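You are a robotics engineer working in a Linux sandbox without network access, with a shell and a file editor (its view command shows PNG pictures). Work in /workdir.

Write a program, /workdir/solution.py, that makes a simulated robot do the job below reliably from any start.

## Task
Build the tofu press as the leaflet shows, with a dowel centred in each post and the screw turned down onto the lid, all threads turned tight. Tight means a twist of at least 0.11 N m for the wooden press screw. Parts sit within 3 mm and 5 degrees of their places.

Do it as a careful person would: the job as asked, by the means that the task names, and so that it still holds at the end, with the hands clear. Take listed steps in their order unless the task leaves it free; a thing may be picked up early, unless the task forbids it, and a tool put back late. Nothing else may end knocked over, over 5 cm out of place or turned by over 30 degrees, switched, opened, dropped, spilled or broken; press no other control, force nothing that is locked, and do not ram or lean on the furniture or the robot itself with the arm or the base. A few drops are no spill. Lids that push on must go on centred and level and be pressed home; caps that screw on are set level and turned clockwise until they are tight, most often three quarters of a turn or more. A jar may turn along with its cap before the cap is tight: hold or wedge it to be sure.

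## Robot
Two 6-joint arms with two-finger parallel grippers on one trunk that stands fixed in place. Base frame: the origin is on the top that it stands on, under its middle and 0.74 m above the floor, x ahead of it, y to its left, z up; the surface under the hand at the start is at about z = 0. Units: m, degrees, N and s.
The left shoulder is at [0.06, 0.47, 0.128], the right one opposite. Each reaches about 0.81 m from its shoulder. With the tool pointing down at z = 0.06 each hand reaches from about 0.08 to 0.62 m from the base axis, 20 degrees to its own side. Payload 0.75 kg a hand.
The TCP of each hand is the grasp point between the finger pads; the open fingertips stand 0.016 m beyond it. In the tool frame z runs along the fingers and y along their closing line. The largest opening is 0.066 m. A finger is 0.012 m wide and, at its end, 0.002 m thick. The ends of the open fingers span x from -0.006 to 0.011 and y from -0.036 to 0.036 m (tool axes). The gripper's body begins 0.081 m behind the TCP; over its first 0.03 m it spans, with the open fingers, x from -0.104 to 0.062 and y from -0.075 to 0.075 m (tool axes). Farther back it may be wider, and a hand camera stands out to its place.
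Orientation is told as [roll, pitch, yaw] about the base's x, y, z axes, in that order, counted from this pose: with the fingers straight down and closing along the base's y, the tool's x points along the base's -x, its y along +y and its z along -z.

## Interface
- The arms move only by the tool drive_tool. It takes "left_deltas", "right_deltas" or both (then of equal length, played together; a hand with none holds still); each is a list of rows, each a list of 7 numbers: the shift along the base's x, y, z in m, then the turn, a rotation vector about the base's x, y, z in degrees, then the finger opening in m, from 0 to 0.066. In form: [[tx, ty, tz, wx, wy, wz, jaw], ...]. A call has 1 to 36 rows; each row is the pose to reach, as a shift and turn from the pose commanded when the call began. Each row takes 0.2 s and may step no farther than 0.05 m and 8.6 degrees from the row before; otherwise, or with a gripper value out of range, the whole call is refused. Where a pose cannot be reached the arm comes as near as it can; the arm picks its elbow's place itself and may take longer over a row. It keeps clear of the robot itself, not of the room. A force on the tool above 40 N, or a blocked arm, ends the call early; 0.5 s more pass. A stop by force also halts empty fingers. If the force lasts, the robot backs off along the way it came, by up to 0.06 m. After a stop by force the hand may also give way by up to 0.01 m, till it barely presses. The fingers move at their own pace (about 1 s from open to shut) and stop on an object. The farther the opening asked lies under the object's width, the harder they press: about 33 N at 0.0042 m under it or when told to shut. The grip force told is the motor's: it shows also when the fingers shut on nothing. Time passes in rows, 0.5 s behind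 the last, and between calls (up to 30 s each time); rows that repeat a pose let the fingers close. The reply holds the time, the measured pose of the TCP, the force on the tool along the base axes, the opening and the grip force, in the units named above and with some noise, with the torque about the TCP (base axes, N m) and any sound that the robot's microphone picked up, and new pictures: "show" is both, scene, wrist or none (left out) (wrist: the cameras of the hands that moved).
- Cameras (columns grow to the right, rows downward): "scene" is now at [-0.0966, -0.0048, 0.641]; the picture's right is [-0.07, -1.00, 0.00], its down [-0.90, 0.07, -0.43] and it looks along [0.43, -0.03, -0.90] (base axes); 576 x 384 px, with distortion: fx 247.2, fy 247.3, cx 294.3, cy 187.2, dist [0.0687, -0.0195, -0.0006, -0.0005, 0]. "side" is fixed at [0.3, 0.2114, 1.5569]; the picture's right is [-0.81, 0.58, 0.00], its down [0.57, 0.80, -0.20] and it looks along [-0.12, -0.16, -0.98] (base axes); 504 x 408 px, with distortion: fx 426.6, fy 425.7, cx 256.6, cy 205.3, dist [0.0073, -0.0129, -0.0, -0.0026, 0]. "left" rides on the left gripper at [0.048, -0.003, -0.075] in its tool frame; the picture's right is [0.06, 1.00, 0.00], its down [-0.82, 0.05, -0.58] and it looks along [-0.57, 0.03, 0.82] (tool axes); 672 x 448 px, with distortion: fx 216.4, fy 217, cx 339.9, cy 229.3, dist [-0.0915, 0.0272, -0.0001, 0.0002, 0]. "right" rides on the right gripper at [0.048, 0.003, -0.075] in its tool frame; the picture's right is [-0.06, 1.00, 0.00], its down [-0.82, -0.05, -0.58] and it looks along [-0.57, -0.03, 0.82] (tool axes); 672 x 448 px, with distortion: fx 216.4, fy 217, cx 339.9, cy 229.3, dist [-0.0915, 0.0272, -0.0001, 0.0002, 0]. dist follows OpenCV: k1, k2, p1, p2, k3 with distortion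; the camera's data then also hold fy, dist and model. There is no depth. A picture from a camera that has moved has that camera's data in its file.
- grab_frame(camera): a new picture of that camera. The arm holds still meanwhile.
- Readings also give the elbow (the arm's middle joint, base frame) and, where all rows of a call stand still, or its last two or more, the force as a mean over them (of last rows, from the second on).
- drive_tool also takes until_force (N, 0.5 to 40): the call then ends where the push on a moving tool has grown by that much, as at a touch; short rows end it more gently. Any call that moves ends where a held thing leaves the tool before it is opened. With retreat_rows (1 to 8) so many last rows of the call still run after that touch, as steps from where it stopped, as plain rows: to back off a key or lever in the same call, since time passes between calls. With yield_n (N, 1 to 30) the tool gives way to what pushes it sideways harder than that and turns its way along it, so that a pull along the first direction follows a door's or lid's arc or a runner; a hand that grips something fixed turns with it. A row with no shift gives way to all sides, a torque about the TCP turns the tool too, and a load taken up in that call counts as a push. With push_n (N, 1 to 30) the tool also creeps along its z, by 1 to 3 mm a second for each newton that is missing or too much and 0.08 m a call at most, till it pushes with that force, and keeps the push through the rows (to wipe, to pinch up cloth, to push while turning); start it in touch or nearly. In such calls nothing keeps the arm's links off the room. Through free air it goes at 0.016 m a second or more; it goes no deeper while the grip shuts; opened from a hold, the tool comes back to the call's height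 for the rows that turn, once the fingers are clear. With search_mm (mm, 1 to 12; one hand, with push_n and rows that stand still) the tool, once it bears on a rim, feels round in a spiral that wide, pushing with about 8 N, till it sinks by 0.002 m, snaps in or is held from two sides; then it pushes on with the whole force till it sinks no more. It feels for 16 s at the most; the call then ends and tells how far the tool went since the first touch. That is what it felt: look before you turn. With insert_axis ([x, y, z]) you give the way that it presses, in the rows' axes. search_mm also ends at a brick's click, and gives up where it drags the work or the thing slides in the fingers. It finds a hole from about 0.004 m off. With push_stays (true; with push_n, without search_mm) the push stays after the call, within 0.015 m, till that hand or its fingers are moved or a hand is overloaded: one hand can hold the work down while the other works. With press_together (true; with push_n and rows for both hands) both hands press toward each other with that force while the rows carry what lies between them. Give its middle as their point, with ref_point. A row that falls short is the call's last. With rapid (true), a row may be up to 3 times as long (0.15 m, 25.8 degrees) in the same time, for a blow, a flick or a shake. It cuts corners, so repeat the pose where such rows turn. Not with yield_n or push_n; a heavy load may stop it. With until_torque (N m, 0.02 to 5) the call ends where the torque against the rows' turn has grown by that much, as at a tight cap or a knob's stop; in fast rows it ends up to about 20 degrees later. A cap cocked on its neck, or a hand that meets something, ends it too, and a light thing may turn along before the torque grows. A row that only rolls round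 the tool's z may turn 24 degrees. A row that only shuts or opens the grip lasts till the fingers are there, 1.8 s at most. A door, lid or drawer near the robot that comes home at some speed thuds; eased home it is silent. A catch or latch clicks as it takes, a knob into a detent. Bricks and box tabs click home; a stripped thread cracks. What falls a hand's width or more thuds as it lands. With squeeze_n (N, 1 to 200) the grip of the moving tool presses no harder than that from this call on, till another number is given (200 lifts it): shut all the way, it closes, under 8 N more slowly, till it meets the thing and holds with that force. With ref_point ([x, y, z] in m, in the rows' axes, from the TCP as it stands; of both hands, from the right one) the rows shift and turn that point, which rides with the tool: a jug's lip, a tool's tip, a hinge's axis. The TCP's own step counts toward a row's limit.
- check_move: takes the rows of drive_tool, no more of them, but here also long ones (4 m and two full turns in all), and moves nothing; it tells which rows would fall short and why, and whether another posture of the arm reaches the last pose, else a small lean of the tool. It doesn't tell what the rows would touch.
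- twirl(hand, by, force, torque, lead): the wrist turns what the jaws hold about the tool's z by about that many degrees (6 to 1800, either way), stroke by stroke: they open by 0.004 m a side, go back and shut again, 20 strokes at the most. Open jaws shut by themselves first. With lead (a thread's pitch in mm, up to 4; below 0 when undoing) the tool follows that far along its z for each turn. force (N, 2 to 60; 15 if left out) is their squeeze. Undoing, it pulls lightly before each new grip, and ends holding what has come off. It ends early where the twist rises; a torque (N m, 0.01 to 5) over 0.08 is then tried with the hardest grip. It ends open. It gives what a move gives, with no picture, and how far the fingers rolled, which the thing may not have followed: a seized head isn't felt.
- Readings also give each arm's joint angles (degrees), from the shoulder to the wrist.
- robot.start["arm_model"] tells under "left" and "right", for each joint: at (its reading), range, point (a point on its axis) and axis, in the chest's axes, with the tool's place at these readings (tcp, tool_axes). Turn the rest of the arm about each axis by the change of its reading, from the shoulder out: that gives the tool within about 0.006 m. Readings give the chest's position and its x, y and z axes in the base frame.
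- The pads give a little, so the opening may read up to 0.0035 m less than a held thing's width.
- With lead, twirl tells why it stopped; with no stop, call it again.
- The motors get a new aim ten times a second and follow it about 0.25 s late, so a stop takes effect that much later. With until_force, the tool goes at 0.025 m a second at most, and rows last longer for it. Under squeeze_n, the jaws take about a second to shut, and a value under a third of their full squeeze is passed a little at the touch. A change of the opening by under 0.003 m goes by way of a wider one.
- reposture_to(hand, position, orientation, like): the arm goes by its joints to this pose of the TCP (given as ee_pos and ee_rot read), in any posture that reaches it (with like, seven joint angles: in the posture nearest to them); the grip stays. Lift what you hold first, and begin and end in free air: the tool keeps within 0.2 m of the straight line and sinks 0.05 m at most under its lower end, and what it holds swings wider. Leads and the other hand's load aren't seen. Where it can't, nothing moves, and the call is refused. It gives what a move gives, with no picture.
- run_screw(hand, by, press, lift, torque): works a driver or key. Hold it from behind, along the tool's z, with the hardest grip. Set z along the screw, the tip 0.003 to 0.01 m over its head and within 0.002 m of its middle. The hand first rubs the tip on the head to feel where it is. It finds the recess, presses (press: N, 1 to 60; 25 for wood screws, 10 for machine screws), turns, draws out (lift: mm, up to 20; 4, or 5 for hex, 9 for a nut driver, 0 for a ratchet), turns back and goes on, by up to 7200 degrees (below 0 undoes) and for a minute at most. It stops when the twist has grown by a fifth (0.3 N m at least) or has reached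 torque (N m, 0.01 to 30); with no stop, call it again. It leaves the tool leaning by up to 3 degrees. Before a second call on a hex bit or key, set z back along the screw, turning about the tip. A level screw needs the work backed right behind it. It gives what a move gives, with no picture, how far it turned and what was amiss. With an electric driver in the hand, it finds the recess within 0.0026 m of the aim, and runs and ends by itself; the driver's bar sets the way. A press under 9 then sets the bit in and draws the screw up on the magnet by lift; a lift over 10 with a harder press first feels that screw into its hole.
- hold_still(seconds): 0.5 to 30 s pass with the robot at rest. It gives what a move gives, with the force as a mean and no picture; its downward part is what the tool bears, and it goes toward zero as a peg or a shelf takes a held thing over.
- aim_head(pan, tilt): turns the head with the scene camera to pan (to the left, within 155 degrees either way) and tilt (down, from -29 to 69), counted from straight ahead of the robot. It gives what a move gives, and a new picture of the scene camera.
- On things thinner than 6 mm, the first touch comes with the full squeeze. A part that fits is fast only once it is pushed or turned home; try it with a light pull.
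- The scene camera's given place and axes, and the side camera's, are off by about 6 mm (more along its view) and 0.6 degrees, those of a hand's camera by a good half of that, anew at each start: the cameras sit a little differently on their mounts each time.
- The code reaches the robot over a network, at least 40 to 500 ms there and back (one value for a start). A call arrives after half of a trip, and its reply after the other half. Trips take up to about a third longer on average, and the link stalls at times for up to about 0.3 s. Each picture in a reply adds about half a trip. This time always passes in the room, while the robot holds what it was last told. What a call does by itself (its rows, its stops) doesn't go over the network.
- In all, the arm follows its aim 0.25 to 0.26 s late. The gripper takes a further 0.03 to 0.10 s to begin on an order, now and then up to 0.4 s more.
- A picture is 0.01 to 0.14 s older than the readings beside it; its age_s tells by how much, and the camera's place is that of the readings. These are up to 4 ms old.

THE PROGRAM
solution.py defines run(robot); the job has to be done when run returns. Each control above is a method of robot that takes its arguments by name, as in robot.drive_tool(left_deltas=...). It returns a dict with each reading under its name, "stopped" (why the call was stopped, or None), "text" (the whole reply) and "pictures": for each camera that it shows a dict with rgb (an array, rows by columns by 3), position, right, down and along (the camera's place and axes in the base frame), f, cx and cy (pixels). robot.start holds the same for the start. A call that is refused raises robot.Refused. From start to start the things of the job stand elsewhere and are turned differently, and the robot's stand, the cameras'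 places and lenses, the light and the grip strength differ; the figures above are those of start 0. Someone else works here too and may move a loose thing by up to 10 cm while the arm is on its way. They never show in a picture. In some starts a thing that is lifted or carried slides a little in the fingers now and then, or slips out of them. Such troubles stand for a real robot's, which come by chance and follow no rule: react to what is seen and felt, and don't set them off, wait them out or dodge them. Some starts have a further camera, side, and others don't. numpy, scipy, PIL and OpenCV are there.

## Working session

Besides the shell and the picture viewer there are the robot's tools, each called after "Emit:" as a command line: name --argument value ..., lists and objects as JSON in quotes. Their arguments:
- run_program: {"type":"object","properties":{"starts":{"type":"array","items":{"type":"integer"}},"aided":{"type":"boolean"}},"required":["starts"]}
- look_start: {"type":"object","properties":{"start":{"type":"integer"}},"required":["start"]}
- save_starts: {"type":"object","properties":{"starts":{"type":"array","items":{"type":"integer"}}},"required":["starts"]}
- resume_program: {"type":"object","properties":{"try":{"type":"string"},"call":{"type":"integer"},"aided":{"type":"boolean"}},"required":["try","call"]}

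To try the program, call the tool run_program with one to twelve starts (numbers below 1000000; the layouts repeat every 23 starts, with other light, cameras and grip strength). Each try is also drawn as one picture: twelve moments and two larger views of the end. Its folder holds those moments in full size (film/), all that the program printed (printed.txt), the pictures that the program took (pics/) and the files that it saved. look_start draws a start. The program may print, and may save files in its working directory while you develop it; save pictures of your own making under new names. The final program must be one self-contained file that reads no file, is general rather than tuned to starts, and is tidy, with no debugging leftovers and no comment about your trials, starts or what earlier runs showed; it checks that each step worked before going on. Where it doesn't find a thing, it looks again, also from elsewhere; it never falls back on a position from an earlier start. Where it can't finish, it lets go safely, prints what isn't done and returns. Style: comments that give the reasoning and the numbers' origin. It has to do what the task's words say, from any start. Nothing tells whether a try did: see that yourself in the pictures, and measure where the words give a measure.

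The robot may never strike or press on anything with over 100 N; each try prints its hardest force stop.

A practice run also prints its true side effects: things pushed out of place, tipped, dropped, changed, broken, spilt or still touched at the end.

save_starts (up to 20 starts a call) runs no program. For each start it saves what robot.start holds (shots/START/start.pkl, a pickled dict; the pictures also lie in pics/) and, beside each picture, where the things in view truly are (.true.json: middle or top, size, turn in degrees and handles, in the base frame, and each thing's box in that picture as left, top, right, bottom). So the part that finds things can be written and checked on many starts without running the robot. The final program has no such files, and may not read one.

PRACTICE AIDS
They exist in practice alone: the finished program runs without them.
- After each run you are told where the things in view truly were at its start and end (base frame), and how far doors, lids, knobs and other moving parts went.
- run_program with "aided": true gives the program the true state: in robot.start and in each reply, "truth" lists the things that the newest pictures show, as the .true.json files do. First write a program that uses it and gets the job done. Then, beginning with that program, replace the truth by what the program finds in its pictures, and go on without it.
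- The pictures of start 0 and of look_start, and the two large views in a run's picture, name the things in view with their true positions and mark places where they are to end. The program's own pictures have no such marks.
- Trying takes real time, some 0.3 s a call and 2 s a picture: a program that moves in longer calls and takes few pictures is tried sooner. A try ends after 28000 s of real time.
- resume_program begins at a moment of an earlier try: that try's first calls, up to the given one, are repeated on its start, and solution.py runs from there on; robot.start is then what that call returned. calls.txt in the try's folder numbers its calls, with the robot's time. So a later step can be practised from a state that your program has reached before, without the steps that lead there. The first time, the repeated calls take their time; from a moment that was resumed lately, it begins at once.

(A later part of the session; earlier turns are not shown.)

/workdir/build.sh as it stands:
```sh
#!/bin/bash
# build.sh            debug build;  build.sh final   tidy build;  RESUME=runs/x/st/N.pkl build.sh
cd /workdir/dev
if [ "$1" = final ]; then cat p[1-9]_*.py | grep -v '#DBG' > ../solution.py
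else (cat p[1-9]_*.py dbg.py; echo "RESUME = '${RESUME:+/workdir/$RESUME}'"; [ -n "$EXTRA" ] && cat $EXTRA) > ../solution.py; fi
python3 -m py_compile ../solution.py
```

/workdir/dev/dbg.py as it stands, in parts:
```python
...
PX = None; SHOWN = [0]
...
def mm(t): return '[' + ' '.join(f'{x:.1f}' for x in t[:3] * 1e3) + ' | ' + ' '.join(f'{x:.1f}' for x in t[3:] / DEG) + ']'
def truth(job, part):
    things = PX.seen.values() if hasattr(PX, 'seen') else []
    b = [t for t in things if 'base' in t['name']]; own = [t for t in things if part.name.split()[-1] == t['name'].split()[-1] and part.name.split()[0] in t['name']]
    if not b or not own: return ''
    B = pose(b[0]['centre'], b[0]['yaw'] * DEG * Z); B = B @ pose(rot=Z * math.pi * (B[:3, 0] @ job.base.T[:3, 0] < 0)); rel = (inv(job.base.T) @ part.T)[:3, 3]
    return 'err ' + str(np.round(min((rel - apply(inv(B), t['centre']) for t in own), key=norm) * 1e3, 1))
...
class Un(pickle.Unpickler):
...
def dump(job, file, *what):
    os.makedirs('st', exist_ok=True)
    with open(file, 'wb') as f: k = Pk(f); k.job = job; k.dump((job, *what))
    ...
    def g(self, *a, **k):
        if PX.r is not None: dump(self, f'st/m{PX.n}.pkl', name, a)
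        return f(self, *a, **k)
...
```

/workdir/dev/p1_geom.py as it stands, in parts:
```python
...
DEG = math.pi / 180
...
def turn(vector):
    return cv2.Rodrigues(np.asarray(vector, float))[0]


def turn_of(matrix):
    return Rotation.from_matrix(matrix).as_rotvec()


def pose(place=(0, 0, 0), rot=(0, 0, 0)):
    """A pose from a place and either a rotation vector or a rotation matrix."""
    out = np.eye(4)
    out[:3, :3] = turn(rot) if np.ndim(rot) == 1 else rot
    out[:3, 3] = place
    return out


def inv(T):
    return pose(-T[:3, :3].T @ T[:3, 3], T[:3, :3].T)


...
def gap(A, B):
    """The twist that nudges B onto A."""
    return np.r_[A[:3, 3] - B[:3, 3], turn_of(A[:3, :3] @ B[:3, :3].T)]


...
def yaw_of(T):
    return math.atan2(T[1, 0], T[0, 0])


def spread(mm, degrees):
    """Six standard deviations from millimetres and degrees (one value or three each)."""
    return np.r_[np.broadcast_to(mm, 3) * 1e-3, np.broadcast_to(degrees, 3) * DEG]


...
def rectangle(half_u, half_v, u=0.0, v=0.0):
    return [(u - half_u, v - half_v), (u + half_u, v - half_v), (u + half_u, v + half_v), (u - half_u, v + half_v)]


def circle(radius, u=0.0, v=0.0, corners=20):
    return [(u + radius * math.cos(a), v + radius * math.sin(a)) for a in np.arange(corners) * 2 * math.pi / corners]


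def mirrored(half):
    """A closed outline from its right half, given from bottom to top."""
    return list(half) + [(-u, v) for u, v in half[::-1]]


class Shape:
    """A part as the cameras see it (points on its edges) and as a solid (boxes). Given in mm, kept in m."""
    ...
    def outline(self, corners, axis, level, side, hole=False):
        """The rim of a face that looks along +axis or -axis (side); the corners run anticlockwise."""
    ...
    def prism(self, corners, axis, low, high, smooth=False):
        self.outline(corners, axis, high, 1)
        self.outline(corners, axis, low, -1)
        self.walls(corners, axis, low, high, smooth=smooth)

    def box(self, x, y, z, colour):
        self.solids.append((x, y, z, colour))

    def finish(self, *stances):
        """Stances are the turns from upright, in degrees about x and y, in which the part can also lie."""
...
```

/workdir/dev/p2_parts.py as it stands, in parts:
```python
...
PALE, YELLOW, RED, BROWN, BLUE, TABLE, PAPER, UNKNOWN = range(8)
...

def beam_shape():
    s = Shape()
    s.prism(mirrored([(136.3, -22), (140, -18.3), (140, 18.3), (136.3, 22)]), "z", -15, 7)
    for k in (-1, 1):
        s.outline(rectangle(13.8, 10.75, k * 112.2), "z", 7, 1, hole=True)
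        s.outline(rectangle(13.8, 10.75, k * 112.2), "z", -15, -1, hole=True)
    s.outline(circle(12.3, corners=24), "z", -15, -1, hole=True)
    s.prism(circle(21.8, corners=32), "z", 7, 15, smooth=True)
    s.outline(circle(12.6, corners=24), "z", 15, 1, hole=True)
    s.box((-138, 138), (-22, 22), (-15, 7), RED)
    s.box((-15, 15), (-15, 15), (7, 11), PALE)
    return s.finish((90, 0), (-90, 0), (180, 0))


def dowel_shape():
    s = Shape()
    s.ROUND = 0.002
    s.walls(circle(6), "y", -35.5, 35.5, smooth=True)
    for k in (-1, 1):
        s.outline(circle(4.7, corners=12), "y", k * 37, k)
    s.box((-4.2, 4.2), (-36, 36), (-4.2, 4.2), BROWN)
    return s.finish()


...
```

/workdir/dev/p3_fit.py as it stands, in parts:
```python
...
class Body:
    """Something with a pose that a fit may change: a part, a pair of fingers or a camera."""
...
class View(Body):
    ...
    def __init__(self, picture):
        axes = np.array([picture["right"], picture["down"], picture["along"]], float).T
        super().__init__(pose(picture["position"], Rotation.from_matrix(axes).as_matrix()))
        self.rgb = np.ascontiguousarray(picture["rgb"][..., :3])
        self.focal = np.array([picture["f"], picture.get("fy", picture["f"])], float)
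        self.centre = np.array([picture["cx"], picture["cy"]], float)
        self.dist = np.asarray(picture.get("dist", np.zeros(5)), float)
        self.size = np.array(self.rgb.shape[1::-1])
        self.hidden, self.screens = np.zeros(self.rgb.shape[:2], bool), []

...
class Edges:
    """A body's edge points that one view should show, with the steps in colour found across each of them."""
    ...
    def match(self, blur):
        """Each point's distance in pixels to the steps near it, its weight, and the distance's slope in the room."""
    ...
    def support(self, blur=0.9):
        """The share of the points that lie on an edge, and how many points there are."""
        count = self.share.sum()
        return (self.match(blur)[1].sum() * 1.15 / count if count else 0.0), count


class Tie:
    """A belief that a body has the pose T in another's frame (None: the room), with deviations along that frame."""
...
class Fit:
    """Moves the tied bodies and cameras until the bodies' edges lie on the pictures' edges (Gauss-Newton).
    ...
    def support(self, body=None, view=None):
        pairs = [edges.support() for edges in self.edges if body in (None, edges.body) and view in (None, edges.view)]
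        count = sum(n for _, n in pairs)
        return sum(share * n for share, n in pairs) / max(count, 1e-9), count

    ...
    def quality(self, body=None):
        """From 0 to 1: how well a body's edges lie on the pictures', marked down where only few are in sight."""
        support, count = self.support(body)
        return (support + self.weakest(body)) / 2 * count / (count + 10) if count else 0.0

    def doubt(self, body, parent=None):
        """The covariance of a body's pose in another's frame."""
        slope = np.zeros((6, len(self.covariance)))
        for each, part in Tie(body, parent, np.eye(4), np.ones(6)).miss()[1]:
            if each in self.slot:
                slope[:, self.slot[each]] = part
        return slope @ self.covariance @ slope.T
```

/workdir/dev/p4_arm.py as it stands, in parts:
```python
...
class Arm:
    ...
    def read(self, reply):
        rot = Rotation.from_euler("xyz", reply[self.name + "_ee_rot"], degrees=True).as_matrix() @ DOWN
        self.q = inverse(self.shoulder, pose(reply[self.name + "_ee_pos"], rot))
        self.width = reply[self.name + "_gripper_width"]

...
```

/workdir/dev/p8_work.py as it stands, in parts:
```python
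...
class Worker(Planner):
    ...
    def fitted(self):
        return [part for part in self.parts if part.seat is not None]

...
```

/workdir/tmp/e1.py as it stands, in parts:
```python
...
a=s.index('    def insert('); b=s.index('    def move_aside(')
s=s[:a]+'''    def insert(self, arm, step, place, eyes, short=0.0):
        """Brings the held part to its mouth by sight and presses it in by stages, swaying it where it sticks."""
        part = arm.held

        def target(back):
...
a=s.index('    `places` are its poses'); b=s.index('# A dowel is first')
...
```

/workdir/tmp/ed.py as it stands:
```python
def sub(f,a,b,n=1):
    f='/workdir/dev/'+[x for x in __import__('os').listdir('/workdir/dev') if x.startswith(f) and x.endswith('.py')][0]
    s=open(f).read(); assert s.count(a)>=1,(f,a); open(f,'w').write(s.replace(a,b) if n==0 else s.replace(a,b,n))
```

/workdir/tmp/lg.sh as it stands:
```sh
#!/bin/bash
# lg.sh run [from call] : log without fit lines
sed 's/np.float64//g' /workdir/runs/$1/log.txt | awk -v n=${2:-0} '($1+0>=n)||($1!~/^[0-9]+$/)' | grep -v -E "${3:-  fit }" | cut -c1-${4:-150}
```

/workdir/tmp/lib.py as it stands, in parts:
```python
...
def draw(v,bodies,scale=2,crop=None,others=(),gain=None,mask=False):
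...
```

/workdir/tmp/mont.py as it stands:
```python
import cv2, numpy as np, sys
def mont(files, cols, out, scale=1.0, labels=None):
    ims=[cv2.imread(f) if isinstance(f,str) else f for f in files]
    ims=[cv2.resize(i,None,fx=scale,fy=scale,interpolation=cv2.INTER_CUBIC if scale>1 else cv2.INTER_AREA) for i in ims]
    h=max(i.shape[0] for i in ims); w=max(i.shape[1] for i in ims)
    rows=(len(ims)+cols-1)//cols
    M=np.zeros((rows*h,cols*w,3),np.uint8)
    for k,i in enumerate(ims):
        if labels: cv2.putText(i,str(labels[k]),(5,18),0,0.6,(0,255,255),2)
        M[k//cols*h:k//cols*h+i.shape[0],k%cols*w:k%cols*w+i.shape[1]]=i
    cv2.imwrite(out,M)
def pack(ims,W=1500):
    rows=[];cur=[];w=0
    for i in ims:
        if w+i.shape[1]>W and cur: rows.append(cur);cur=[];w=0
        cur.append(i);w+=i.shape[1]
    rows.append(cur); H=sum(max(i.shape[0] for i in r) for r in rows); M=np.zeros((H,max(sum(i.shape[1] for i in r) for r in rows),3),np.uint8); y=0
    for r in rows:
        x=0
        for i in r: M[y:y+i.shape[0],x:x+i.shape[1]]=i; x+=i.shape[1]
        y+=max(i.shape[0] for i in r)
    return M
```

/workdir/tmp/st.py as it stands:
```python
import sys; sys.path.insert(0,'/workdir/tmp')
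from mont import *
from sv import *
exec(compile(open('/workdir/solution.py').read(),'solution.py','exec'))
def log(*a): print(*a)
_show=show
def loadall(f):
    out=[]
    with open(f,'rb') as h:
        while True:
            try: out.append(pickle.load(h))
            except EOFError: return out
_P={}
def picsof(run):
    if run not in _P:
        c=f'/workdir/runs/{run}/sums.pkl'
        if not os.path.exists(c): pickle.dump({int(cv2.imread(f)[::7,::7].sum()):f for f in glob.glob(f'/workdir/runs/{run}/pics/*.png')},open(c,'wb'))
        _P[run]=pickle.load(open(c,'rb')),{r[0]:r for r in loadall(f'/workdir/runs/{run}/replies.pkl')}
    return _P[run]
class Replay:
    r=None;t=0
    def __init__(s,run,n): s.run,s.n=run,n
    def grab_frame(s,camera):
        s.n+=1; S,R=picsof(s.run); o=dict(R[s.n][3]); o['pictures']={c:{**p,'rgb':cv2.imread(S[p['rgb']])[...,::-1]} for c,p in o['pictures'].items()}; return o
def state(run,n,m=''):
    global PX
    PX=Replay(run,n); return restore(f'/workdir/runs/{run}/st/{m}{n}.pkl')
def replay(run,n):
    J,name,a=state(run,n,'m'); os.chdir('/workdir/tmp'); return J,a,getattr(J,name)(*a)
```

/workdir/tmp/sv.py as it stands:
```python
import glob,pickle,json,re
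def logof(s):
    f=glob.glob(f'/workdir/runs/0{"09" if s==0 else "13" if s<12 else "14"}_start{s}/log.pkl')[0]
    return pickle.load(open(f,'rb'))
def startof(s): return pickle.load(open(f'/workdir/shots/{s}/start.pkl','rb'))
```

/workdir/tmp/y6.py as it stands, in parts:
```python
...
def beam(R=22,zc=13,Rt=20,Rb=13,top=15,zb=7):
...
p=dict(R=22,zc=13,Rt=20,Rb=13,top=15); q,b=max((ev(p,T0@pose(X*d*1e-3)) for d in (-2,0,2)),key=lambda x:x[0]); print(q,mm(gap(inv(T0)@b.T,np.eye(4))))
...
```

```bash
cd /workdir; cat > tmp/y8.py <<'EOF'
exec(open('/workdir/tmp/st.py').read())
run='020_start1'
R=loadall(f'/workdir/runs/{run}/replies.pkl')
for r in R[:6]:
    print(r[0],r[1],[(t['name'][-10:],np.round(np.array(t['centre'])*1e3,1).tolist(),t.get('yaw'),t.get('size')) for t in r[3].get('truth',[]) if 'post' in t['name'] or 'beam' == t['name'][-4:] or 'base' in t['name']])
print(R[1][3]['truth'][0])
EOF
python3 tmp/y8.py; python3 -c "
import cv2
im=cv2.imread('/workdir/runs/020_start1/ov/0321_fit.jpg'); cv2.imwrite('/workdir/tmp/a.png',cv2.resize(im[0:400,1200:1800],None,fx=2.5,fy=2.5,interpolation=cv2.INTER_CUBIC))"
```

```text
319 drive_tool [('press base', [260.0, 0.0, 20.0], -180.0, [0.26, 0.17, 0.04]), ('press post', [374.0, 1.0, 88.0], 0.0, [0.026, 0.04, 0.164]), ('press post', [145.0, -1.0, 88.0], 1.0, [0.026, 0.04, 0.164]), ('press beam', [258.0, 0.0, 212.0], 0.0, [0.28, 0.044, 0.03])]
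320 grab_frame [('press base', [260.0, 0.0, 20.0], -180.0, [0.26, 0.17, 0.04]), ('press post', [374.0, 1.0, 88.0], 0.0, [0.026, 0.04, 0.164]), ('press post', [145.0, -1.0, 88.0], 1.0, [0.026, 0.04, 0.164]), ('press beam', [258.0, 0.0, 212.0], 0.0, [0.28, 0.044, 0.03])]
321 grab_frame [('press base', [260.0, 0.0, 20.0], -180.0, [0.26, 0.17, 0.04]), ('press post', [374.0, 1.0, 88.0], 0.0, [0.026, 0.04, 0.164]), ('press post', [145.0, -1.0, 88.0], 1.0, [0.026, 0.04, 0.164]), ('press beam', [258.0, 0.0, 212.0], 0.0, [0.28, 0.044, 0.03])]
322 drive_tool [('press base', [260.0, 0.0, 20.0], -180.0, [0.26, 0.17, 0.04]), ('press post', [374.0, 1.0, 88.0], 0.0, [0.026, 0.04, 0.164]), ('press post', [145.0, -1.0, 88.0], 1.0, [0.026, 0.04, 0.164]), ('press beam', [267.0, 4.0, 195.0], 0.0, [0.28, 0.044, 0.03])]
323 grab_frame [('press base', [260.0, 0.0, 20.0], -180.0, [0.26, 0.17, 0.04]), ('press post', [374.0, 1.0, 88.0], 0.0, [0.026, 0.04, 0.164]), ('press post', [145.0, -1.0, 88.0], 1.0, [0.026, 0.04, 0.164]), ('press beam', [267.0, 4.0, 195.0], 0.0, [0.28, 0.044, 0.03])]
324 grab_frame [('press base', [260.0, 0.0, 20.0], -180.0, [0.26, 0.17, 0.04]), ('press post', [374.0, 1.0, 88.0], 0.0, [0.026, 0.04, 0.164]), ('press post', [145.0, -1.0, 88.0], 1.0, [0.026, 0.04, 0.164]), ('press beam', [267.0, 4.0, 195.0], 0.0, [0.28, 0.044, 0.03])]
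{'name': 'tofu press base', 'centre': [0.26, 0.0, 0.02], 'size': [0.26, 0.17, 0.04], 'yaw': -180.0, 'tilt': 0, 'foot_top_z': [0.0, 0.04]}
```

View /workdir/tmp/a.png

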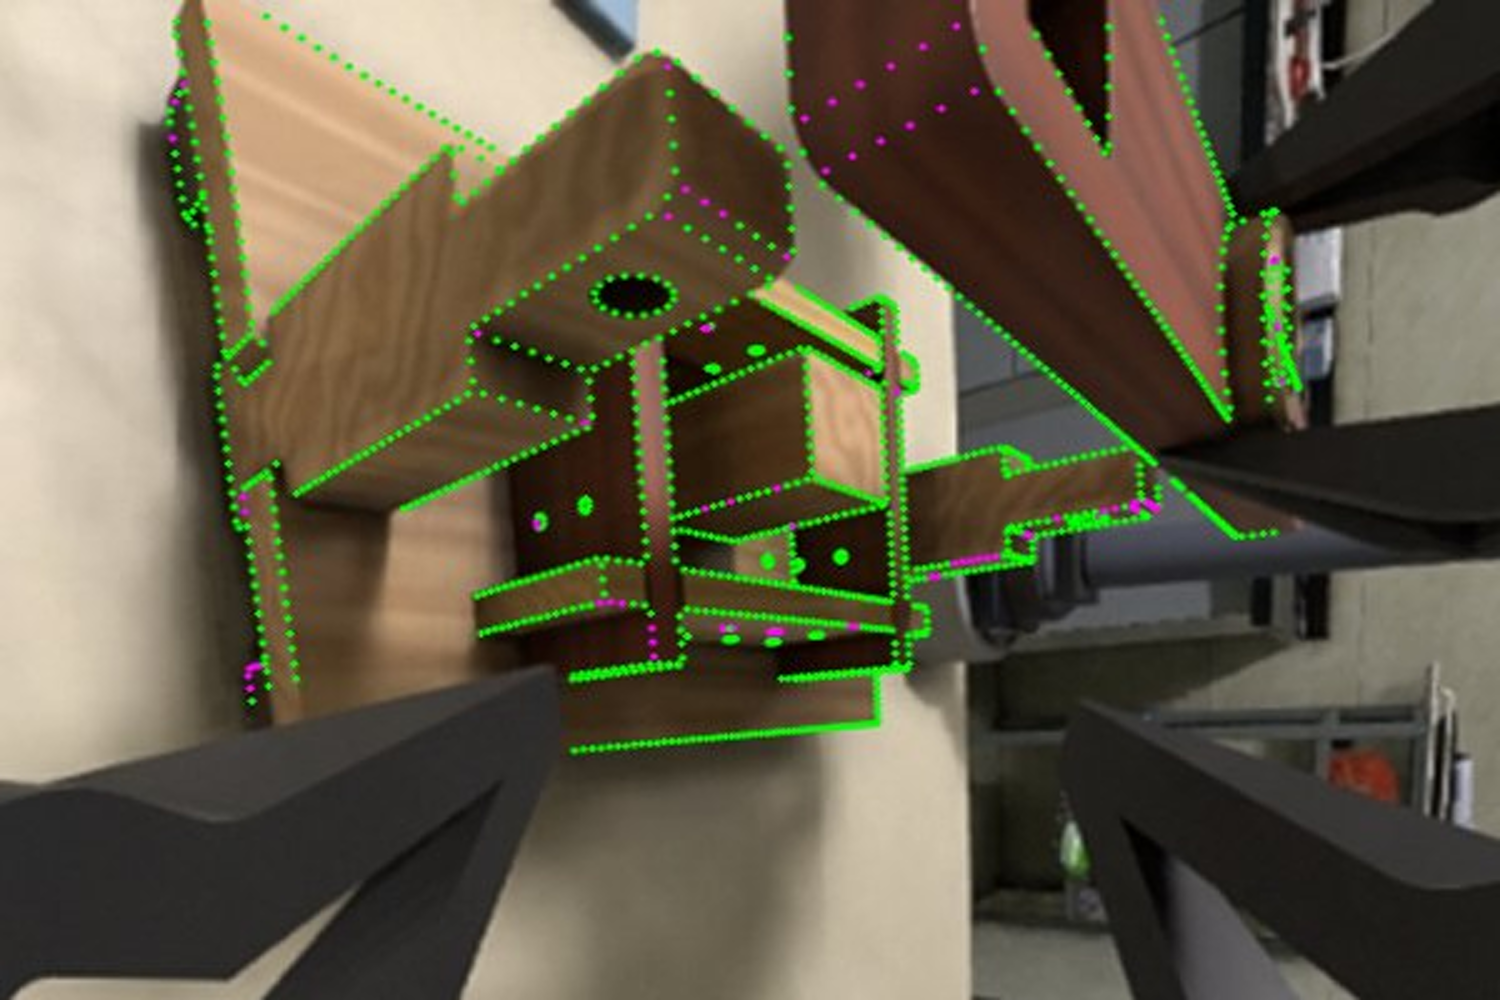

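```bash
cd /workdir; grep -h -E "SEAT|PLAN" runs/017_start1/log.txt runs/016_start1/log.txt| cut -c1-120; tmp/lg.sh 017_start1 233 '  fit ' 120 | head -14; cat > tmp/y8.py <<'EOF'
exec(open('/workdir/tmp/st.py').read())
import builtins
_p=print; log=lambda *a:None
J,a,f=replay('020_start1',319)
own,w=a[0].view,a[1].view
B=J.base.T.copy(); bodies=[J.base]+J.fitted()+[a[0].held]
print('cam in base',(inv(B)@w.T)[:3,3]*1e3)
for b in bodies:
    T0=b.T.copy()
    ft=Fit([w],[b],[Tie(b,None,b.T,spread(10,5))],[o for o in bodies if o is not b],(3,2))
    print(b.name,np.round((inv(B)@T0)[:3,3]*1e3,1),mm(gap(inv(B)@b.T,inv(B)@T0)),round(ft.quality(b),2),np.sqrt(np.diag(ft.doubt(b)))/spread(1,1))
    b.T=T0
EOF
python3 tmp/y8.py
```

```text
204 0s PLAN lid left 4.7 cost 0.3 [ 0.   0.  57.5]
231 451s SEAT lid [-0.1 2.6 -0.3 | -0.8 -0.1 -0.0]
233 462s PLAN post right 4.72 cost 0.15 [-111.8    0.    68.2]
265 513s SEAT post [-0.7 -0.1 -0.6 | 0.4 -0.0 -0.2]
268 526s PLAN post right 4.59 cost 0.3 [111.8   0.   68.2]
304 598s SEAT post [-0.0 0.5 0.1 | 0.2 0.6 0.6]
308 619s PLAN beam right 4.75 cost 0.15 [  0.    0.  115.2]
72 179s PLAN long side left 4.96 cost 0.0 [  0.   -45.05  45.  ]
99 218s SEAT long side [-0.3 0.3 0.1 | 0.1 -0.1 -0.3]
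102 230s PLAN long side left 4.8 cost 0.15 [ 0.   45.05 45.  ]
135 278s SEAT long side [0.4 0.3 0.0 | -0.0 0.0 -0.1]
137 288s PLAN short side left 4.83 cost 0.0 [60.   0.  47.5]
168 339s SEAT short side [-1.3 -0.2 -0.0 | 0.1 -0.3 -0.5]
172 358s PLAN short side left 4.67 cost 0.0 [-60.    0.   47.5]
201 402s SEAT short side [1.1 0.7 -0.2 | -0.1 0.1 -0.9]
204 414s PLAN lid left 4.71 cost 0.0 [ 0.   0.  57.5]
233 462s MARK post
233 462s PLAN post right 4.72 cost 0.15 [-111.8    0.    68.2]
236 468s spot post 0.68 [-1.0 -1.1 -1.5 | -0.2 0.6 -0.6]
238 471s spot post 0.73 [0.2 0.6 0.9 | 0.6 -0.3 -0.5]
239 473s at grasp post [0.3 -1.0 0.1 | 0.3 0.0 -0.2]
242 477s grip post 0.82 [-0.1 0.2 0.6 | -0.3 -0.2 -0.4] 0.0253
243 481s MARK carried
247 488s   off [-41.0 2.7 3.5 | 0.0 0.4 -0.3]
250 491s   off [-38.1 3.3 -6.3 | 0.4 -0.4 -0.5]
253 495s   off [-30.4 2.6 -4.1 | 0.7 0.3 -0.0]
257 503s   off [-27.6 0.7 0.8 | 0.1 0.4 0.4]
260 507s   off [-0.7 -0.2 -0.4 | 0.3 0.1 -0.2]
265 513s SEAT post [-0.7 -0.1 -0.6 | 0.4 -0.0 -0.2]
268 526s MARK post
cam in base [-208.6   -79.21  226.02]
base [0. 0. 0.] [-0.3 -0.1 -0.1 | 0.1 0.2 0.1] 0.86 [0.23 0.3  0.55 0.39 0.23 0.13]
long side [-0.6 45.8 44.8] [1.0 0.9 -0.7 | 0.8 -0.2 -0.0] 0.67 [4.55 2.73 3.62 1.17 1.56 1.25]
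long side [ -0.6 -45.6  45.1] [-8.1 -1.6 5.6 | -1.1 1.7 0.5] 0.64 [2.26 0.43 1.78 0.33 0.54 0.19]
short side [-60.1   1.   47.3] [1.6 0.9 -1.9 | 1.0 0.7 1.1] 0.84 [1.59 0.44 1.98 0.86 1.12 0.99]
short side [59.8  1.1 47.5] [0.3 0.0 -0.4 | 0.0 0.9 -0.1] 0.84 [2.1  0.48 1.18 0.87 2.2  1.47]
lid [-0.8  1.6 57.1] [-0.5 -0.2 0.5 | 0.4 -0.2 0.4] 0.82 [1.51 0.62 1.06 0.47 0.41 0.67]
post [-112.6   -0.3   66.2] [0.2 0.2 -0.3 | -0.1 0.1 0.1] 0.82 [0.24 0.23 0.36 0.16 0.15 0.29]
post [112.7  -1.6  68.8] [1.4 0.3 -0.4 | -0.0 0.3 1.1] 0.75 [3.1  0.81 1.19 0.53 1.48 1.08]
beam [ 10.3   2.7 188.2] [0.9 0.3 -0.0 | 0.6 -0.2 -0.2] 0.61 [0.53 0.26 0.13 0.24 0.1  0.15]
```

```bash
cd /workdir; cat > tmp/y8.py <<'EOF'
exec(open('/workdir/tmp/st.py').read())
log=lambda *a:None
J,a,f=replay('020_start1',319)
own,w=a[0].view,a[1].view
print(w.focal,w.centre,w.dist, own.focal, own.centre, own.dist)
B=J.base.T.copy(); bodies=[J.base]+J.fitted()+[a[0].held]
S=[b.T.copy() for b in bodies]; W=w.T.copy(); f0=w.focal.copy(); d0=w.dist.copy(); c0=w.centre.copy()
def trial(tag):
    for b,T in zip(bodies,S): b.T=T.copy()
    w.T=W.copy()
    ties=[Tie(w,None,W,spread(20,5))]+[Tie(p,J.base,p.place,spread((3,3,.3),1)) for p in J.fitted()]+[Tie(bodies[-1],None,bodies[-1].T,spread(20,5))]
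    for _ in range(2): ft=Fit([w],bodies,ties,reaches=(4,3,2,2))
    print(tag,'sup %.3f'%ft.support()[0],'%.3f'%(sum(e.match(.5)[1].sum() for e in ft.edges)/sum(e.share.sum() for e in ft.edges)),'cam',np.round((inv(B)@w.T)[:3,3]*1e3,1),*[np.round((inv(B)@b.T)[:3,3]*1e3,1) for b in bodies[-3:]], np.round(turn_of((inv(B)@bodies[-1].T)[:3,:3]@turn(Z*math.pi))/DEG,1))
for k in (-2,0,2,4,6): w.focal=f0+k; trial(f'f{k}')
w.focal=f0
for k in (-.02,.02): w.dist=d0+[k,0,0,0,0]; trial(f'k{k}')
w.dist=d0
for k in ((0,2),(0,-2),(2,0),(-2,0)): w.centre=c0+k; trial(f'c{k}')
EOF
python3 tmp/y8.py
```

```text
[214.7 215.8] [339.5 227.3] [-0.09  0.03 -0.    0.    0.  ] [214.7 215.8] [339.5 227.3] [-0.09  0.03 -0.    0.    0.  ]
f-2 sup 0.905 0.728 cam [-206.2  -78.   227.8] [-112.5   -0.2   67.7] [114.8  -0.8  68.3] [ 13.    4.1 188.6] [ 1.  -0.9 -0.8]
f0 sup 0.904 0.728 cam [-208.1  -78.1  228. ] [-112.8   -0.3   67.8] [114.7  -1.2  68.2] [ 11.7   3.5 188.8] [ 1.2 -0.8 -0.9]
f2 sup 0.907 0.730 cam [-210.1  -78.3  228. ] [-113.2   -0.5   67.8] [114.7  -1.7  68.2] [ 10.3   2.9 188.9] [ 1.3 -0.8 -1. ]
f4 sup 0.905 0.726 cam [-212.1  -78.3  228. ] [-113.6   -0.6   67.9] [114.8  -2.1  68.2] [  8.8   2.4 189.1] [ 1.4 -0.8 -1.1]
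f6 sup 0.905 0.723 cam [-214.1  -78.5  228.1] [-114.    -0.6   68. ] [114.8  -2.4  68.2] [  7.5   1.9 189.3] [ 1.6 -0.8 -1.2]
k-0.02 sup 0.895 0.687 cam [-207.   -75.3  222.9] [-113.2   -0.6   67.5] [114.4  -3.1  68.2] [ 10.    3.3 187.8] [ 2.  -1.2 -1. ]
k0.02 sup 0.900 0.716 cam [-208.8  -80.9  232.6] [-112.3   -0.3   68.1] [115.2   0.7  68.3] [ 13.1   3.9 189.6] [ 0.5 -0.4 -0.6]
c(0, 2) sup 0.906 0.732 cam [-208.5  -79.2  229.1] [-112.7   -0.5   67.9] [115.   -0.8  68.2] [ 11.9   3.4 189.1] [ 1.  -0.8 -0.7]
c(0, -2) sup 0.904 0.725 cam [-207.8  -77.3  226.7] [-113.    -0.2   67.6] [114.5  -1.8  68.2] [ 11.4   3.4 188.4] [ 1.4 -0.9 -1. ]
c(2, 0) sup 0.906 0.732 cam [-208.5  -78.1  228.5] [-112.9   -0.2   67.9] [114.7  -0.8  68.3] [ 10.7   3.6 189.4] [ 1.2 -0.8 -0.7]
c(-2, 0) sup 0.904 0.724 cam [-207.9  -77.9  227.3] [-112.8   -0.3   67.7] [114.8  -1.7  68.2] [ 12.5   3.5 188.1] [ 1.1 -0.9 -1. ]
```

```bash
cd /workdir; cat > tmp/y8.py <<'EOF'
exec(open('/workdir/tmp/st.py').read())
log=lambda *a:None
J,a,f=replay('020_start1',319)
own,w=a[0].view,a[1].view
B=J.base.T.copy(); beam=a[0].held; bodies=[J.base]+J.fitted()+[beam]
print(B[:3,3], yaw_of(B)/DEG)
beam.T=B@pose([.002,0,.192],Z*math.pi)
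im=w.rgb[...,::-1]; im=cv2.convertScaleAbs(im,alpha=255/np.percentile(im,90)); k=4; im=cv2.resize(im,None,fx=k,fy=k,interpolation=cv2.INTER_CUBIC)
e=Edges(w,beam,bodies,2)
for p in e.pixels: cv2.circle(im,tuple(int(x) for x in (p+.5)*k),2,(0,255,0),-1)
cv2.imwrite('/workdir/tmp/a.png',im[0:900,900:2000])
R={r[0]:r for r in loadall('/workdir/runs/020_start1/replies.pkl')}
for n in (320,321): print(R[n][1],R[n][2],[t for t in R[n][3]['truth'] if t['name']=='press beam'],{c:{k:v for k,v in p.items() if k in('age_s','position')} for c,p in R[n][3]['pictures'].items()})
EOF
python3 tmp/y8.py
```

```text
[ 0.27 -0.    0.02] -179.31124226071245
grab_frame {'camera': 'right'} [{'name': 'press beam', 'centre': [0.258, 0.0, 0.212], 'size': [0.28, 0.044, 0.03], 'yaw': 0.0, 'tilt': 0, 'foot_top_z': [0.196, 0.227]}] {'right': {'position': array([0.19, 0.01, 0.28]), 'age_s': 0.037}}
grab_frame {'camera': 'left'} [{'name': 'press beam', 'centre': [0.258, 0.0, 0.212], 'size': [0.28, 0.044, 0.03], 'yaw': 0.0, 'tilt': 0, 'foot_top_z': [0.196, 0.227]}] {'left': {'position': array([0.46, 0.07, 0.25]), 'age_s': 0.018}}
```

View /workdir/tmp/a.png

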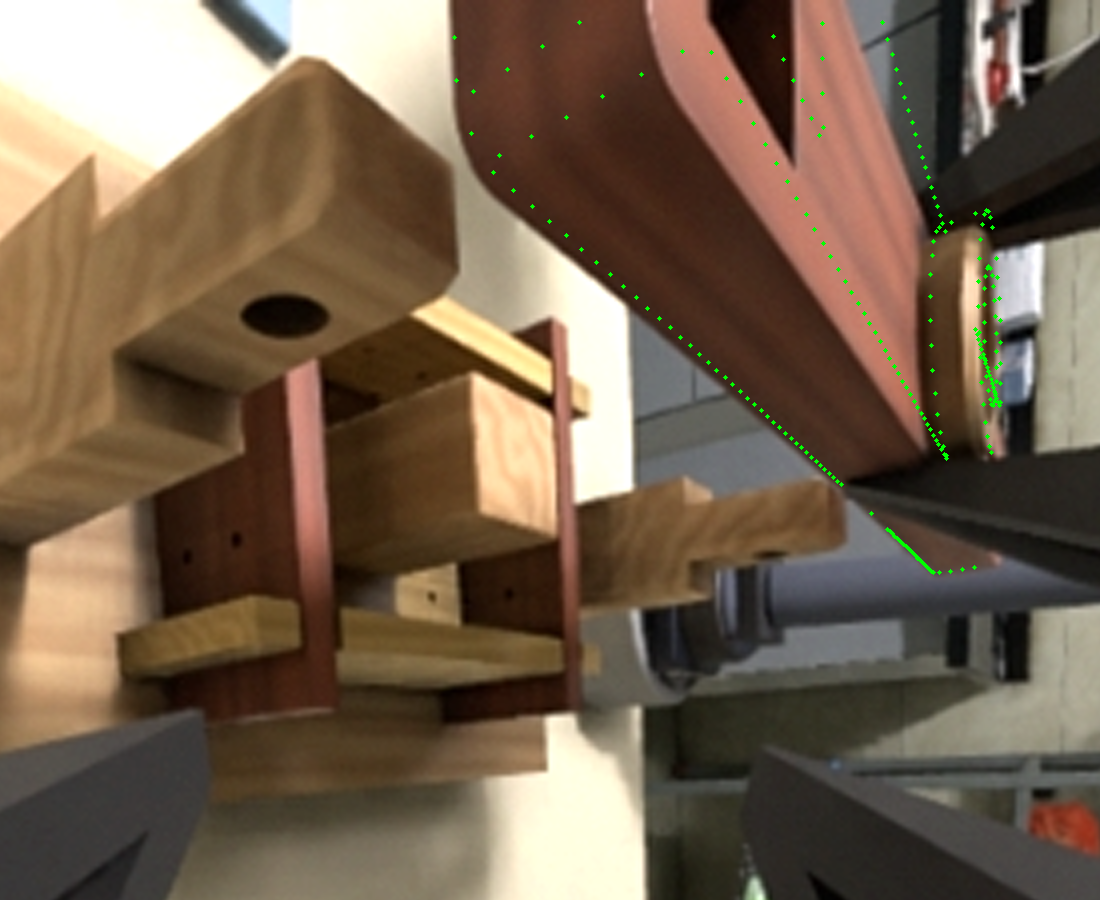

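```bash
cd /workdir; grep -l shapes_par tmp/*.py | head; sed -n 1,12p dev/shapes_par.py | cut -c1-260; grep -n -i "beam" dev/shapes_par.py | cut -c1-260; cat tmp/lib.py | cut -c1-220
```

```text
tmp/dv.py
PALE,YELLOW,RED,DARK=0,1,2,3
G0=dict(b_l=130,b_w=85,b_t=17.8,b_nw=11.5,b_nx=98.6,b_gl=80.75,b_gy=45.05,b_gw=5.7,b_gd=5,b_hx=20,b_hy=24,b_hr=2.2,b_r0=56,b_r1=80,b_rl=127,b_c=3.5,b_cx=3.5,
 l_l=80,l_t=5,l_h=30,l_nx=60,l_nw=6.5,l_nz=2,l_c=0.01,l_hx=20,l_hz0=-12,l_hz1=8,l_hr=2,l_cb=0.01,
 s_l=65,s_t=5,s_h=27.5,s_nx=45,s_nw=6.5,s_nz=0,s_hx=20,s_hz0=-12,s_hz1=8,
 d_l=53.5,d_w=38.5,d_t=10,d_b=18,d_hx=40,d_hy=25,d_hr=2.2,
 p_t=13,p_w=20,p_f=-72,p_n=10.5,p_s=-52,p_sh=38,p_tw=10,p_hz=66,p_hr=7.5,p_c=2,p_cz=3,
 m_l=140,m_w=22,m_top=7,m_c=4,m_x=113,m_hx=14.5,m_hy=11.5,m_ro=20,m_ri=12,
 w_r=6,w_l=37,w_c=1.5, k_r=22,k_ri=19.5,k_z=17,k_s=10,k_c=2)
def base_shape(g):
    s=Shape(); top=20; low=top-g['b_t']
    L,W,nw,nx=g['b_l'],g['b_w'],g['b_nw'],g['b_nx']
    end=[(L,-W),(L,-nw-g['b_c']),(L-g['b_cx'],-nw),(nx,-nw),(nx,nw),(L-g['b_cx'],nw),(L,nw+g['b_c']),(L,W)]
58:def beam_shape(g):
78:BUILD={'tofu press base':base_shape,'long mould side':long_shape,'short mould side':short_shape,'mould lid':lid_shape,'press post':post_shape,'press beam':beam_shape,'beam dowel':dowel_shape,'wooden press screw':screw_shape}
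import sys,pickle,glob,json,time,os
sys.path.insert(0,'/workdir/tmp')
from mont import *
from sv import *
for f in os.environ.get('PARTS','p1_geom p2_parts p3_fit p4_arm p5_see p6_find p7_plan p8_work p9_job').split():
    if os.path.exists(f'/workdir/dev/{f}.py'): exec(compile(open(f'/workdir/dev/{f}.py').read(),f,'exec'))
np.set_printoptions(precision=2,suppress=True,linewidth=200)
class Fake:
    def __init__(s,start): s.start=start
def draw(v,bodies,scale=2,crop=None,others=(),gain=None,mask=False):
    im=v.rgb[...,::-1]; im=cv2.convertScaleAbs(im,alpha=gain or 230/np.percentile(im,99))
    if mask: im[v.hidden,2]=np.minimum(im[v.hidden,2].astype(int)+70,255)
    im=cv2.resize(im,None,fx=scale,fy=scale,interpolation=cv2.INTER_CUBIC); allp=[]
    for b in bodies:
        e=Edges(v,b,list(bodies)+list(others),2)
        if not len(e.index): continue
        w=e.match(0.9)[1]/e.share; allp.append(e.pixels)
        for p,k in zip(e.pixels,w): cv2.circle(im,tuple(int(x) for x in ((p+0.5)*scale-0.5)*16),14,(0,255,0) if k>0.4 else (255,0,255),-1,cv2.LINE_AA,4)
    if crop and allp:
        P=np.vstack(allp); lo=np.maximum(P.min(0)-crop,0)*scale; hi=(P.max(0)+crop)*scale
        im=im[int(lo[1]):int(hi[1]),int(lo[0]):int(hi[0])]
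    return im
def truthof(s):
    out=[]
    for f in glob.glob(f'/workdir/shots/{s}/pics/*.true.json'):
        for t in json.load(open(f))['things']:
            if not any(t['name']==o['name'] and t['centre']==o['centre'] for o in out): out.append(t)
    return out
def load(s,cal=True):
    L=logof(s); rob=Fake(startof(s)); arms={n:Arm(rob,n) for n in('left','right')}; V=[]; C=pickle.load(open('/workdir/tmp/cal.pkl','rb'))[s]
    for n,a in arms.items(): a.mount,a.white,a.offsets.values,a.sag.values=C['arms'][n]
    for l in L:
        if l['h'] in arms:
            a=arms[l['h']]; a.q=l['q']; a.width=l['w']; V.append(HandView(a,l['pic'])); V[-1].T=C['T'][len(V)-1]
    return arms,V,C['base']
SHAPES={'tofu press base':base_shape,'long mould side':long_shape,'short mould side':short_shape,'mould lid':lid_shape,'press post':post_shape,'press beam':beam_shape,'beam dowel':dowel_shape,'wooden press screw':screw_s
def gauge(s,baseT):
    tr=[t for t in truthof(s) if 'base' in t['name']][0]
    return pose(baseT[:3,3]-tr['centre'])
def topmap(P,extra=(),sc=450,label=''):
    im=np.full((int(0.85*sc),int(1.3*sc),3),235,np.uint8)
    def px(p): return np.stack([(0.65-p[...,1])*sc,(0.75-p[...,0])*sc],-1).astype(np.int32)
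    col={0:(90,150,200),1:(60,200,220),2:(60,60,160),3:(40,70,110),4:(200,160,110),6:(255,255,255)}
    for b in P.fixtures+[P.base]+P.parts+list(extra):
        if b.T is None: continue
        for c,h,k in zip(b.shape.centres,b.shape.halves,b.shape.colours):
            hull=cv2.convexHull(px(apply(b.T,c+h*np.array(list(itertools.product((-1,1),repeat=3))))))
            if b in extra: cv2.polylines(im,[hull],True,(0,160,0),1)
            else: cv2.fillConvexPoly(im,hull,col[k]); cv2.polylines(im,[hull],True,(80,80,80),1)
    cv2.putText(im,str(label),(30,20),0,0.6,(0,0,0),2); return im
```

```bash
cd /workdir; cat > tmp/dims.py <<'EOF'
def refine(make, G, free, pairs, rounds=4, reach=3):
    """pairs: (view, body, others, tie deviations); each body has its own pose"""
    G=dict(G)
    for r in range(rounds):
        sh=make(G); dP=[]
        for k in free:
            for d in (1e-4,-1e-4):
                s2=make({**G,k:G[k]+d})
                if len(s2.points)==len(sh.points): dP.append((s2.points-sh.points)/d); break
            else: raise Exception(k)
        dP=np.stack(dP,-1); N=np.eye(len(free))/25; p=np.zeros(len(free)); qs=[]
        for views,b,others in pairs:
            b.shape=sh; ft=Fit(views,[b],[Tie(b,None,b.T,spread(8,3))],others,(reach+1,reach,2)); qs.append(ft.support(b)[0])
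            n=len(free); A=np.zeros((6+n,6+n)); A[:6,:6]=np.diag(1/spread(8,3)**2); g=np.zeros(6+n)
            for v in views:
                e=Edges(v,b,[b]+list(others),reach)
                if not len(e.index): continue
                apart,wt,sl,pts=e.match(1.3 if r<rounds-2 else 0.9)
                Jm=np.c_[sl,np.cross(pts-b.T[:3,3],sl),np.einsum('ni,nik->nk',sl@b.T[:3,:3],dP[e.index])]
                A+=Jm.T@(wt[:,None]*Jm); g+=Jm.T@(wt*apart)
            K=A[6:,:6]@np.linalg.inv(A[:6,:6]); N+=A[6:,6:]-K@A[:6,6:]; p+=g[6:]-K@g[:6]
        C=np.linalg.inv(N); d=C@p
        for k,x in zip(free,d): G[k]+=x
        if r in(0,rounds-1): print(r,'sup %.3f'%np.mean(qs),{k:f'{G[k]:.2f}~{s:.2f}' for k,s in zip(free,np.sqrt(np.diag(C)))})
    return G
EOF
cat > tmp/y8.py <<'EOF'
exec(open('/workdir/tmp/st.py').read()); exec(open('/workdir/tmp/dims.py').read())
log=lambda *a:None; show=log
def make(g):
    s=Shape(); L,w,c=g['L'],g['w'],g['c']
    arc=[(L-c+c*math.sin(a),-w+c-c*math.cos(a)) for a in np.arange(5)*math.pi/8]
    s.prism(mirrored(arc+[(u,-v) for u,v in arc[::-1]]),'z',g['lo'],g['top'],smooth=True)
    for k in(-1,1):
        s.outline(rectangle(g['hx'],g['hy'],k*g['x']),'z',g['top'],1,hole=True)
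    s.prism(circle(g['ro'],corners=32),'z',g['top'],g['hi'],smooth=True); s.outline(circle(g['ri'],corners=24),'z',g['hi'],1,hole=True)
    s.box((-138,138),(-w,w),(g['lo'],g['top']),RED); s.box((-15,15),(-15,15),(7,11),PALE)
    return s.finish()
pairs=[]
for n in (319,322,325,329,343,350,357,364):
    J,a,f=replay('020_start1',n); own,w=a[0].view,a[1].view; beam=a[0].held
    pairs.append(([w],Body(beam.T.copy()),[J.base]+J.fitted())); pairs.append(([own],Body(beam.T.copy()),[]))
pickle.dump([(v[0].rgb,v[0].T,b.T) for v,b,o in pairs],open('/workdir/tmp/beamviews.pkl','wb'))
G=dict(L=140,w=21,c=5,lo=-15,top=7,hi=15,hx=13.8,hy=10.75,x=112.2,ro=21.8,ri=12.6)
G=refine(make,G,['w','c','top','hi','hx','hy','x','ro','ri'],pairs,8,4)
cv2.imwrite('/workdir/tmp/a.png',np.hstack([cv2.resize(x,None,fx=700/len(x),fy=700/len(x)) for x in [__import__('lib').draw(v[0],[b],4,15) for v,b,o in pairs[:2]]]))
EOF
python3 tmp/y8.py
```

```text
0 sup 0.908 {'w': '21.68~0.06', 'c': '5.99~0.34', 'top': '5.66~0.19', 'hi': '13.72~0.22', 'hx': '13.72~0.11', 'hy': '10.65~0.07', 'x': '112.10~0.14', 'ro': '22.02~0.08', 'ri': '12.66~0.05'}
7 sup 0.936 {'w': '22.02~0.06', 'c': '5.96~0.33', 'top': '4.67~0.17', 'hi': '12.75~0.21', 'hx': '13.66~0.11', 'hy': '10.81~0.07', 'x': '112.26~0.14', 'ro': '22.23~0.08', 'ri': '12.76~0.05'}
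```

View /workdir/tmp/a.png

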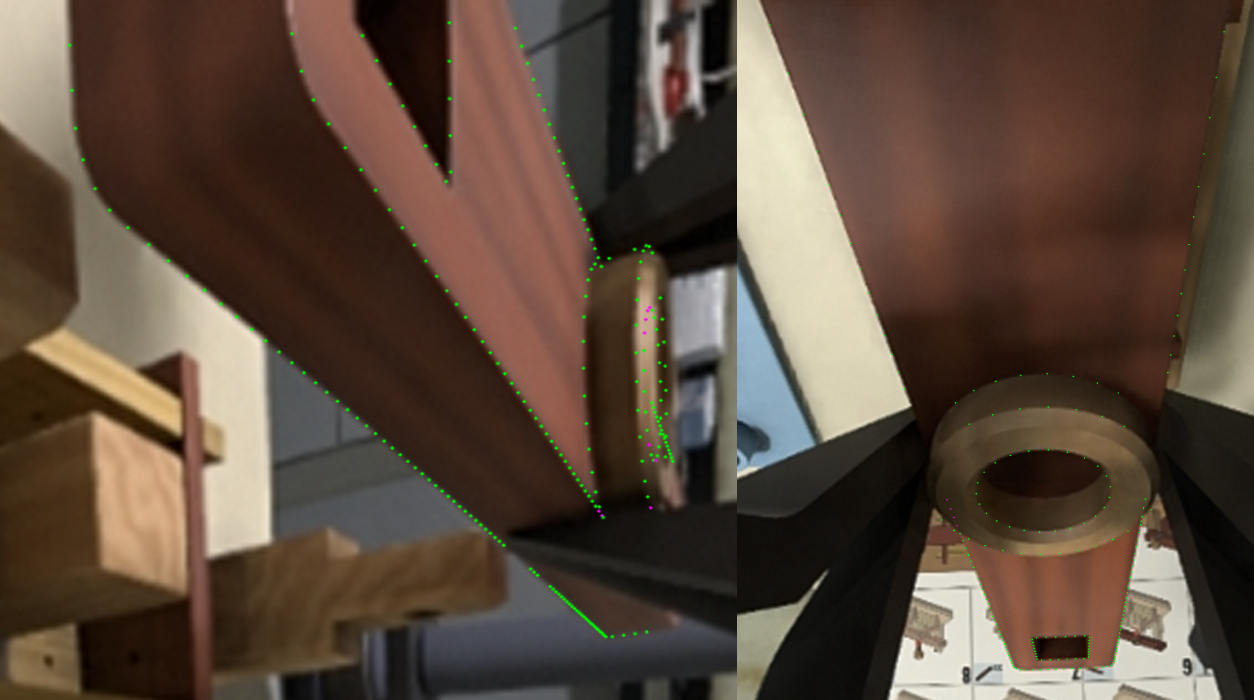

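```bash
cd /workdir; cat > tmp/e1.py <<'EOF'
exec(open('/workdir/tmp/ed.py').read())
s=open('/workdir/dev/p2_parts.py').read()
a=s.index('def beam_shape'); b=s.index('def dowel_shape')
s=s[:a]+'''def beam_shape():
    s = Shape()
    corner = [(134 + 6 * math.sin(a), -16 - 6 * math.cos(a)) for a in np.arange(5) * math.pi / 8]
    s.prism(mirrored(corner + [(u, -v) for u, v in corner[::-1]]), "z", -15, 5, smooth=True)
    for k in (-1, 1):
        s.outline(rectangle(13.75, 10.75, k * 112.1), "z", 5, 1, hole=True)
        s.outline(rectangle(13.75, 10.75, k * 112.1), "z", -15, -1, hole=True)
    s.outline(circle(12.6, corners=24), "z", -15, -1, hole=True)
    s.prism(circle(22, corners=32), "z", 5, 13, smooth=True)
    s.outline(circle(12.6, corners=24), "z", 15, 1, hole=True)
    s.box((-138, 138), (-22, 22), (-15, 5), RED)
    s.box((-15, 15), (-15, 15), (5, 11), PALE)
    return s.finish((90, 0), (-90, 0), (180, 0))


'''+s[b:]
open('/workdir/dev/p2_parts.py','w').write(s)
EOF
python3 tmp/e1.py; ./build.sh; ls runs/016_start1/st runs/017_start1/st | tr '\n' ' '; cat > tmp/y9.py <<'EOF'
exec(open('/workdir/tmp/st.py').read())
log=lambda *a:None; show=log
run=sys.argv[1]; R={r[0]:r for r in loadall(f'/workdir/runs/{run}/replies.pkl')}
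for n in map(int,sys.argv[2:]):
    J,a,f=replay(run,n); PX.seen={(t['name'],i):t for k in (n+1,n+2) if k in R for i,t in enumerate(R[k][3].get('truth',[]))}
    print(n,*[p.name+' '+truth(J,p)+' q%.2f'%f.quality(p) for p in J.fitted()+[a[0].held] if p and p.name in ('post','beam')],'tilt',J.base.T[2,:2]/DEG)
EOF
python3 tmp/y9.py 020_start1 319 322 325 329 343 350 364
```

```text
runs/016_start1/st: 102.pkl 114.pkl 137.pkl 149.pkl 172.pkl 184.pkl 204.pkl 46.pkl 72.pkl 81.pkl  runs/017_start1/st: 204.pkl 214.pkl 233.pkl 243.pkl 268.pkl 281.pkl 308.pkl 318.pkl 319 post err [ 1.4  1.  -2.1] q0.82 post err [-2.4 -2.5  0.7] q0.72 beam err [ 2.2 -0.1 -0.9] q0.81 tilt [-1.03  0.14]
322 post err [ 1.7  1.2 -2.1] q0.69 post err [-2.1 -2.8  0.9] q0.69 beam err [15.3  0.2 -1.1] q0.68 tilt [-0.69  0.05]
325 post err [ 1.8  1.2 -2. ] q0.88 post err [-1.9 -2.5  1.1] q0.62 beam err [ 2.  -0.3 -0.3] q0.81 tilt [-0.77 -0.1 ]
329 post err [ 2.1  1.3 -1.7] q0.87 post err [-1.9 -2.4  1.1] q0.65 beam err [ 2.7  0.1 -0.3] q0.82 tilt [-1.09  0.07]
343 post err [ 2.2  0.8 -1.5] q0.86 post err [-1.6 -2.5  1.2] q0.60 beam err [ 2.7 -0.3 -0.9] q0.82 tilt [-1.04 -0.04]
350 post err [ 1.9  0.9 -1.8] q0.86 post err [-1.6 -2.6  1.2] q0.62 beam err [ 2.9 -0.2 -0.6] q0.84 tilt [-0.82 -0.27]
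364 post err [ 2.   1.8 -2.2] q0.89 post err [-1.7 -2.3  1. ] q0.73 beam err [ 3.   1.5 -0.5] q0.81 tilt [-1.05 -0.18]
```

```bash
cd /workdir; ./build.sh
```

```text
(no output)
```

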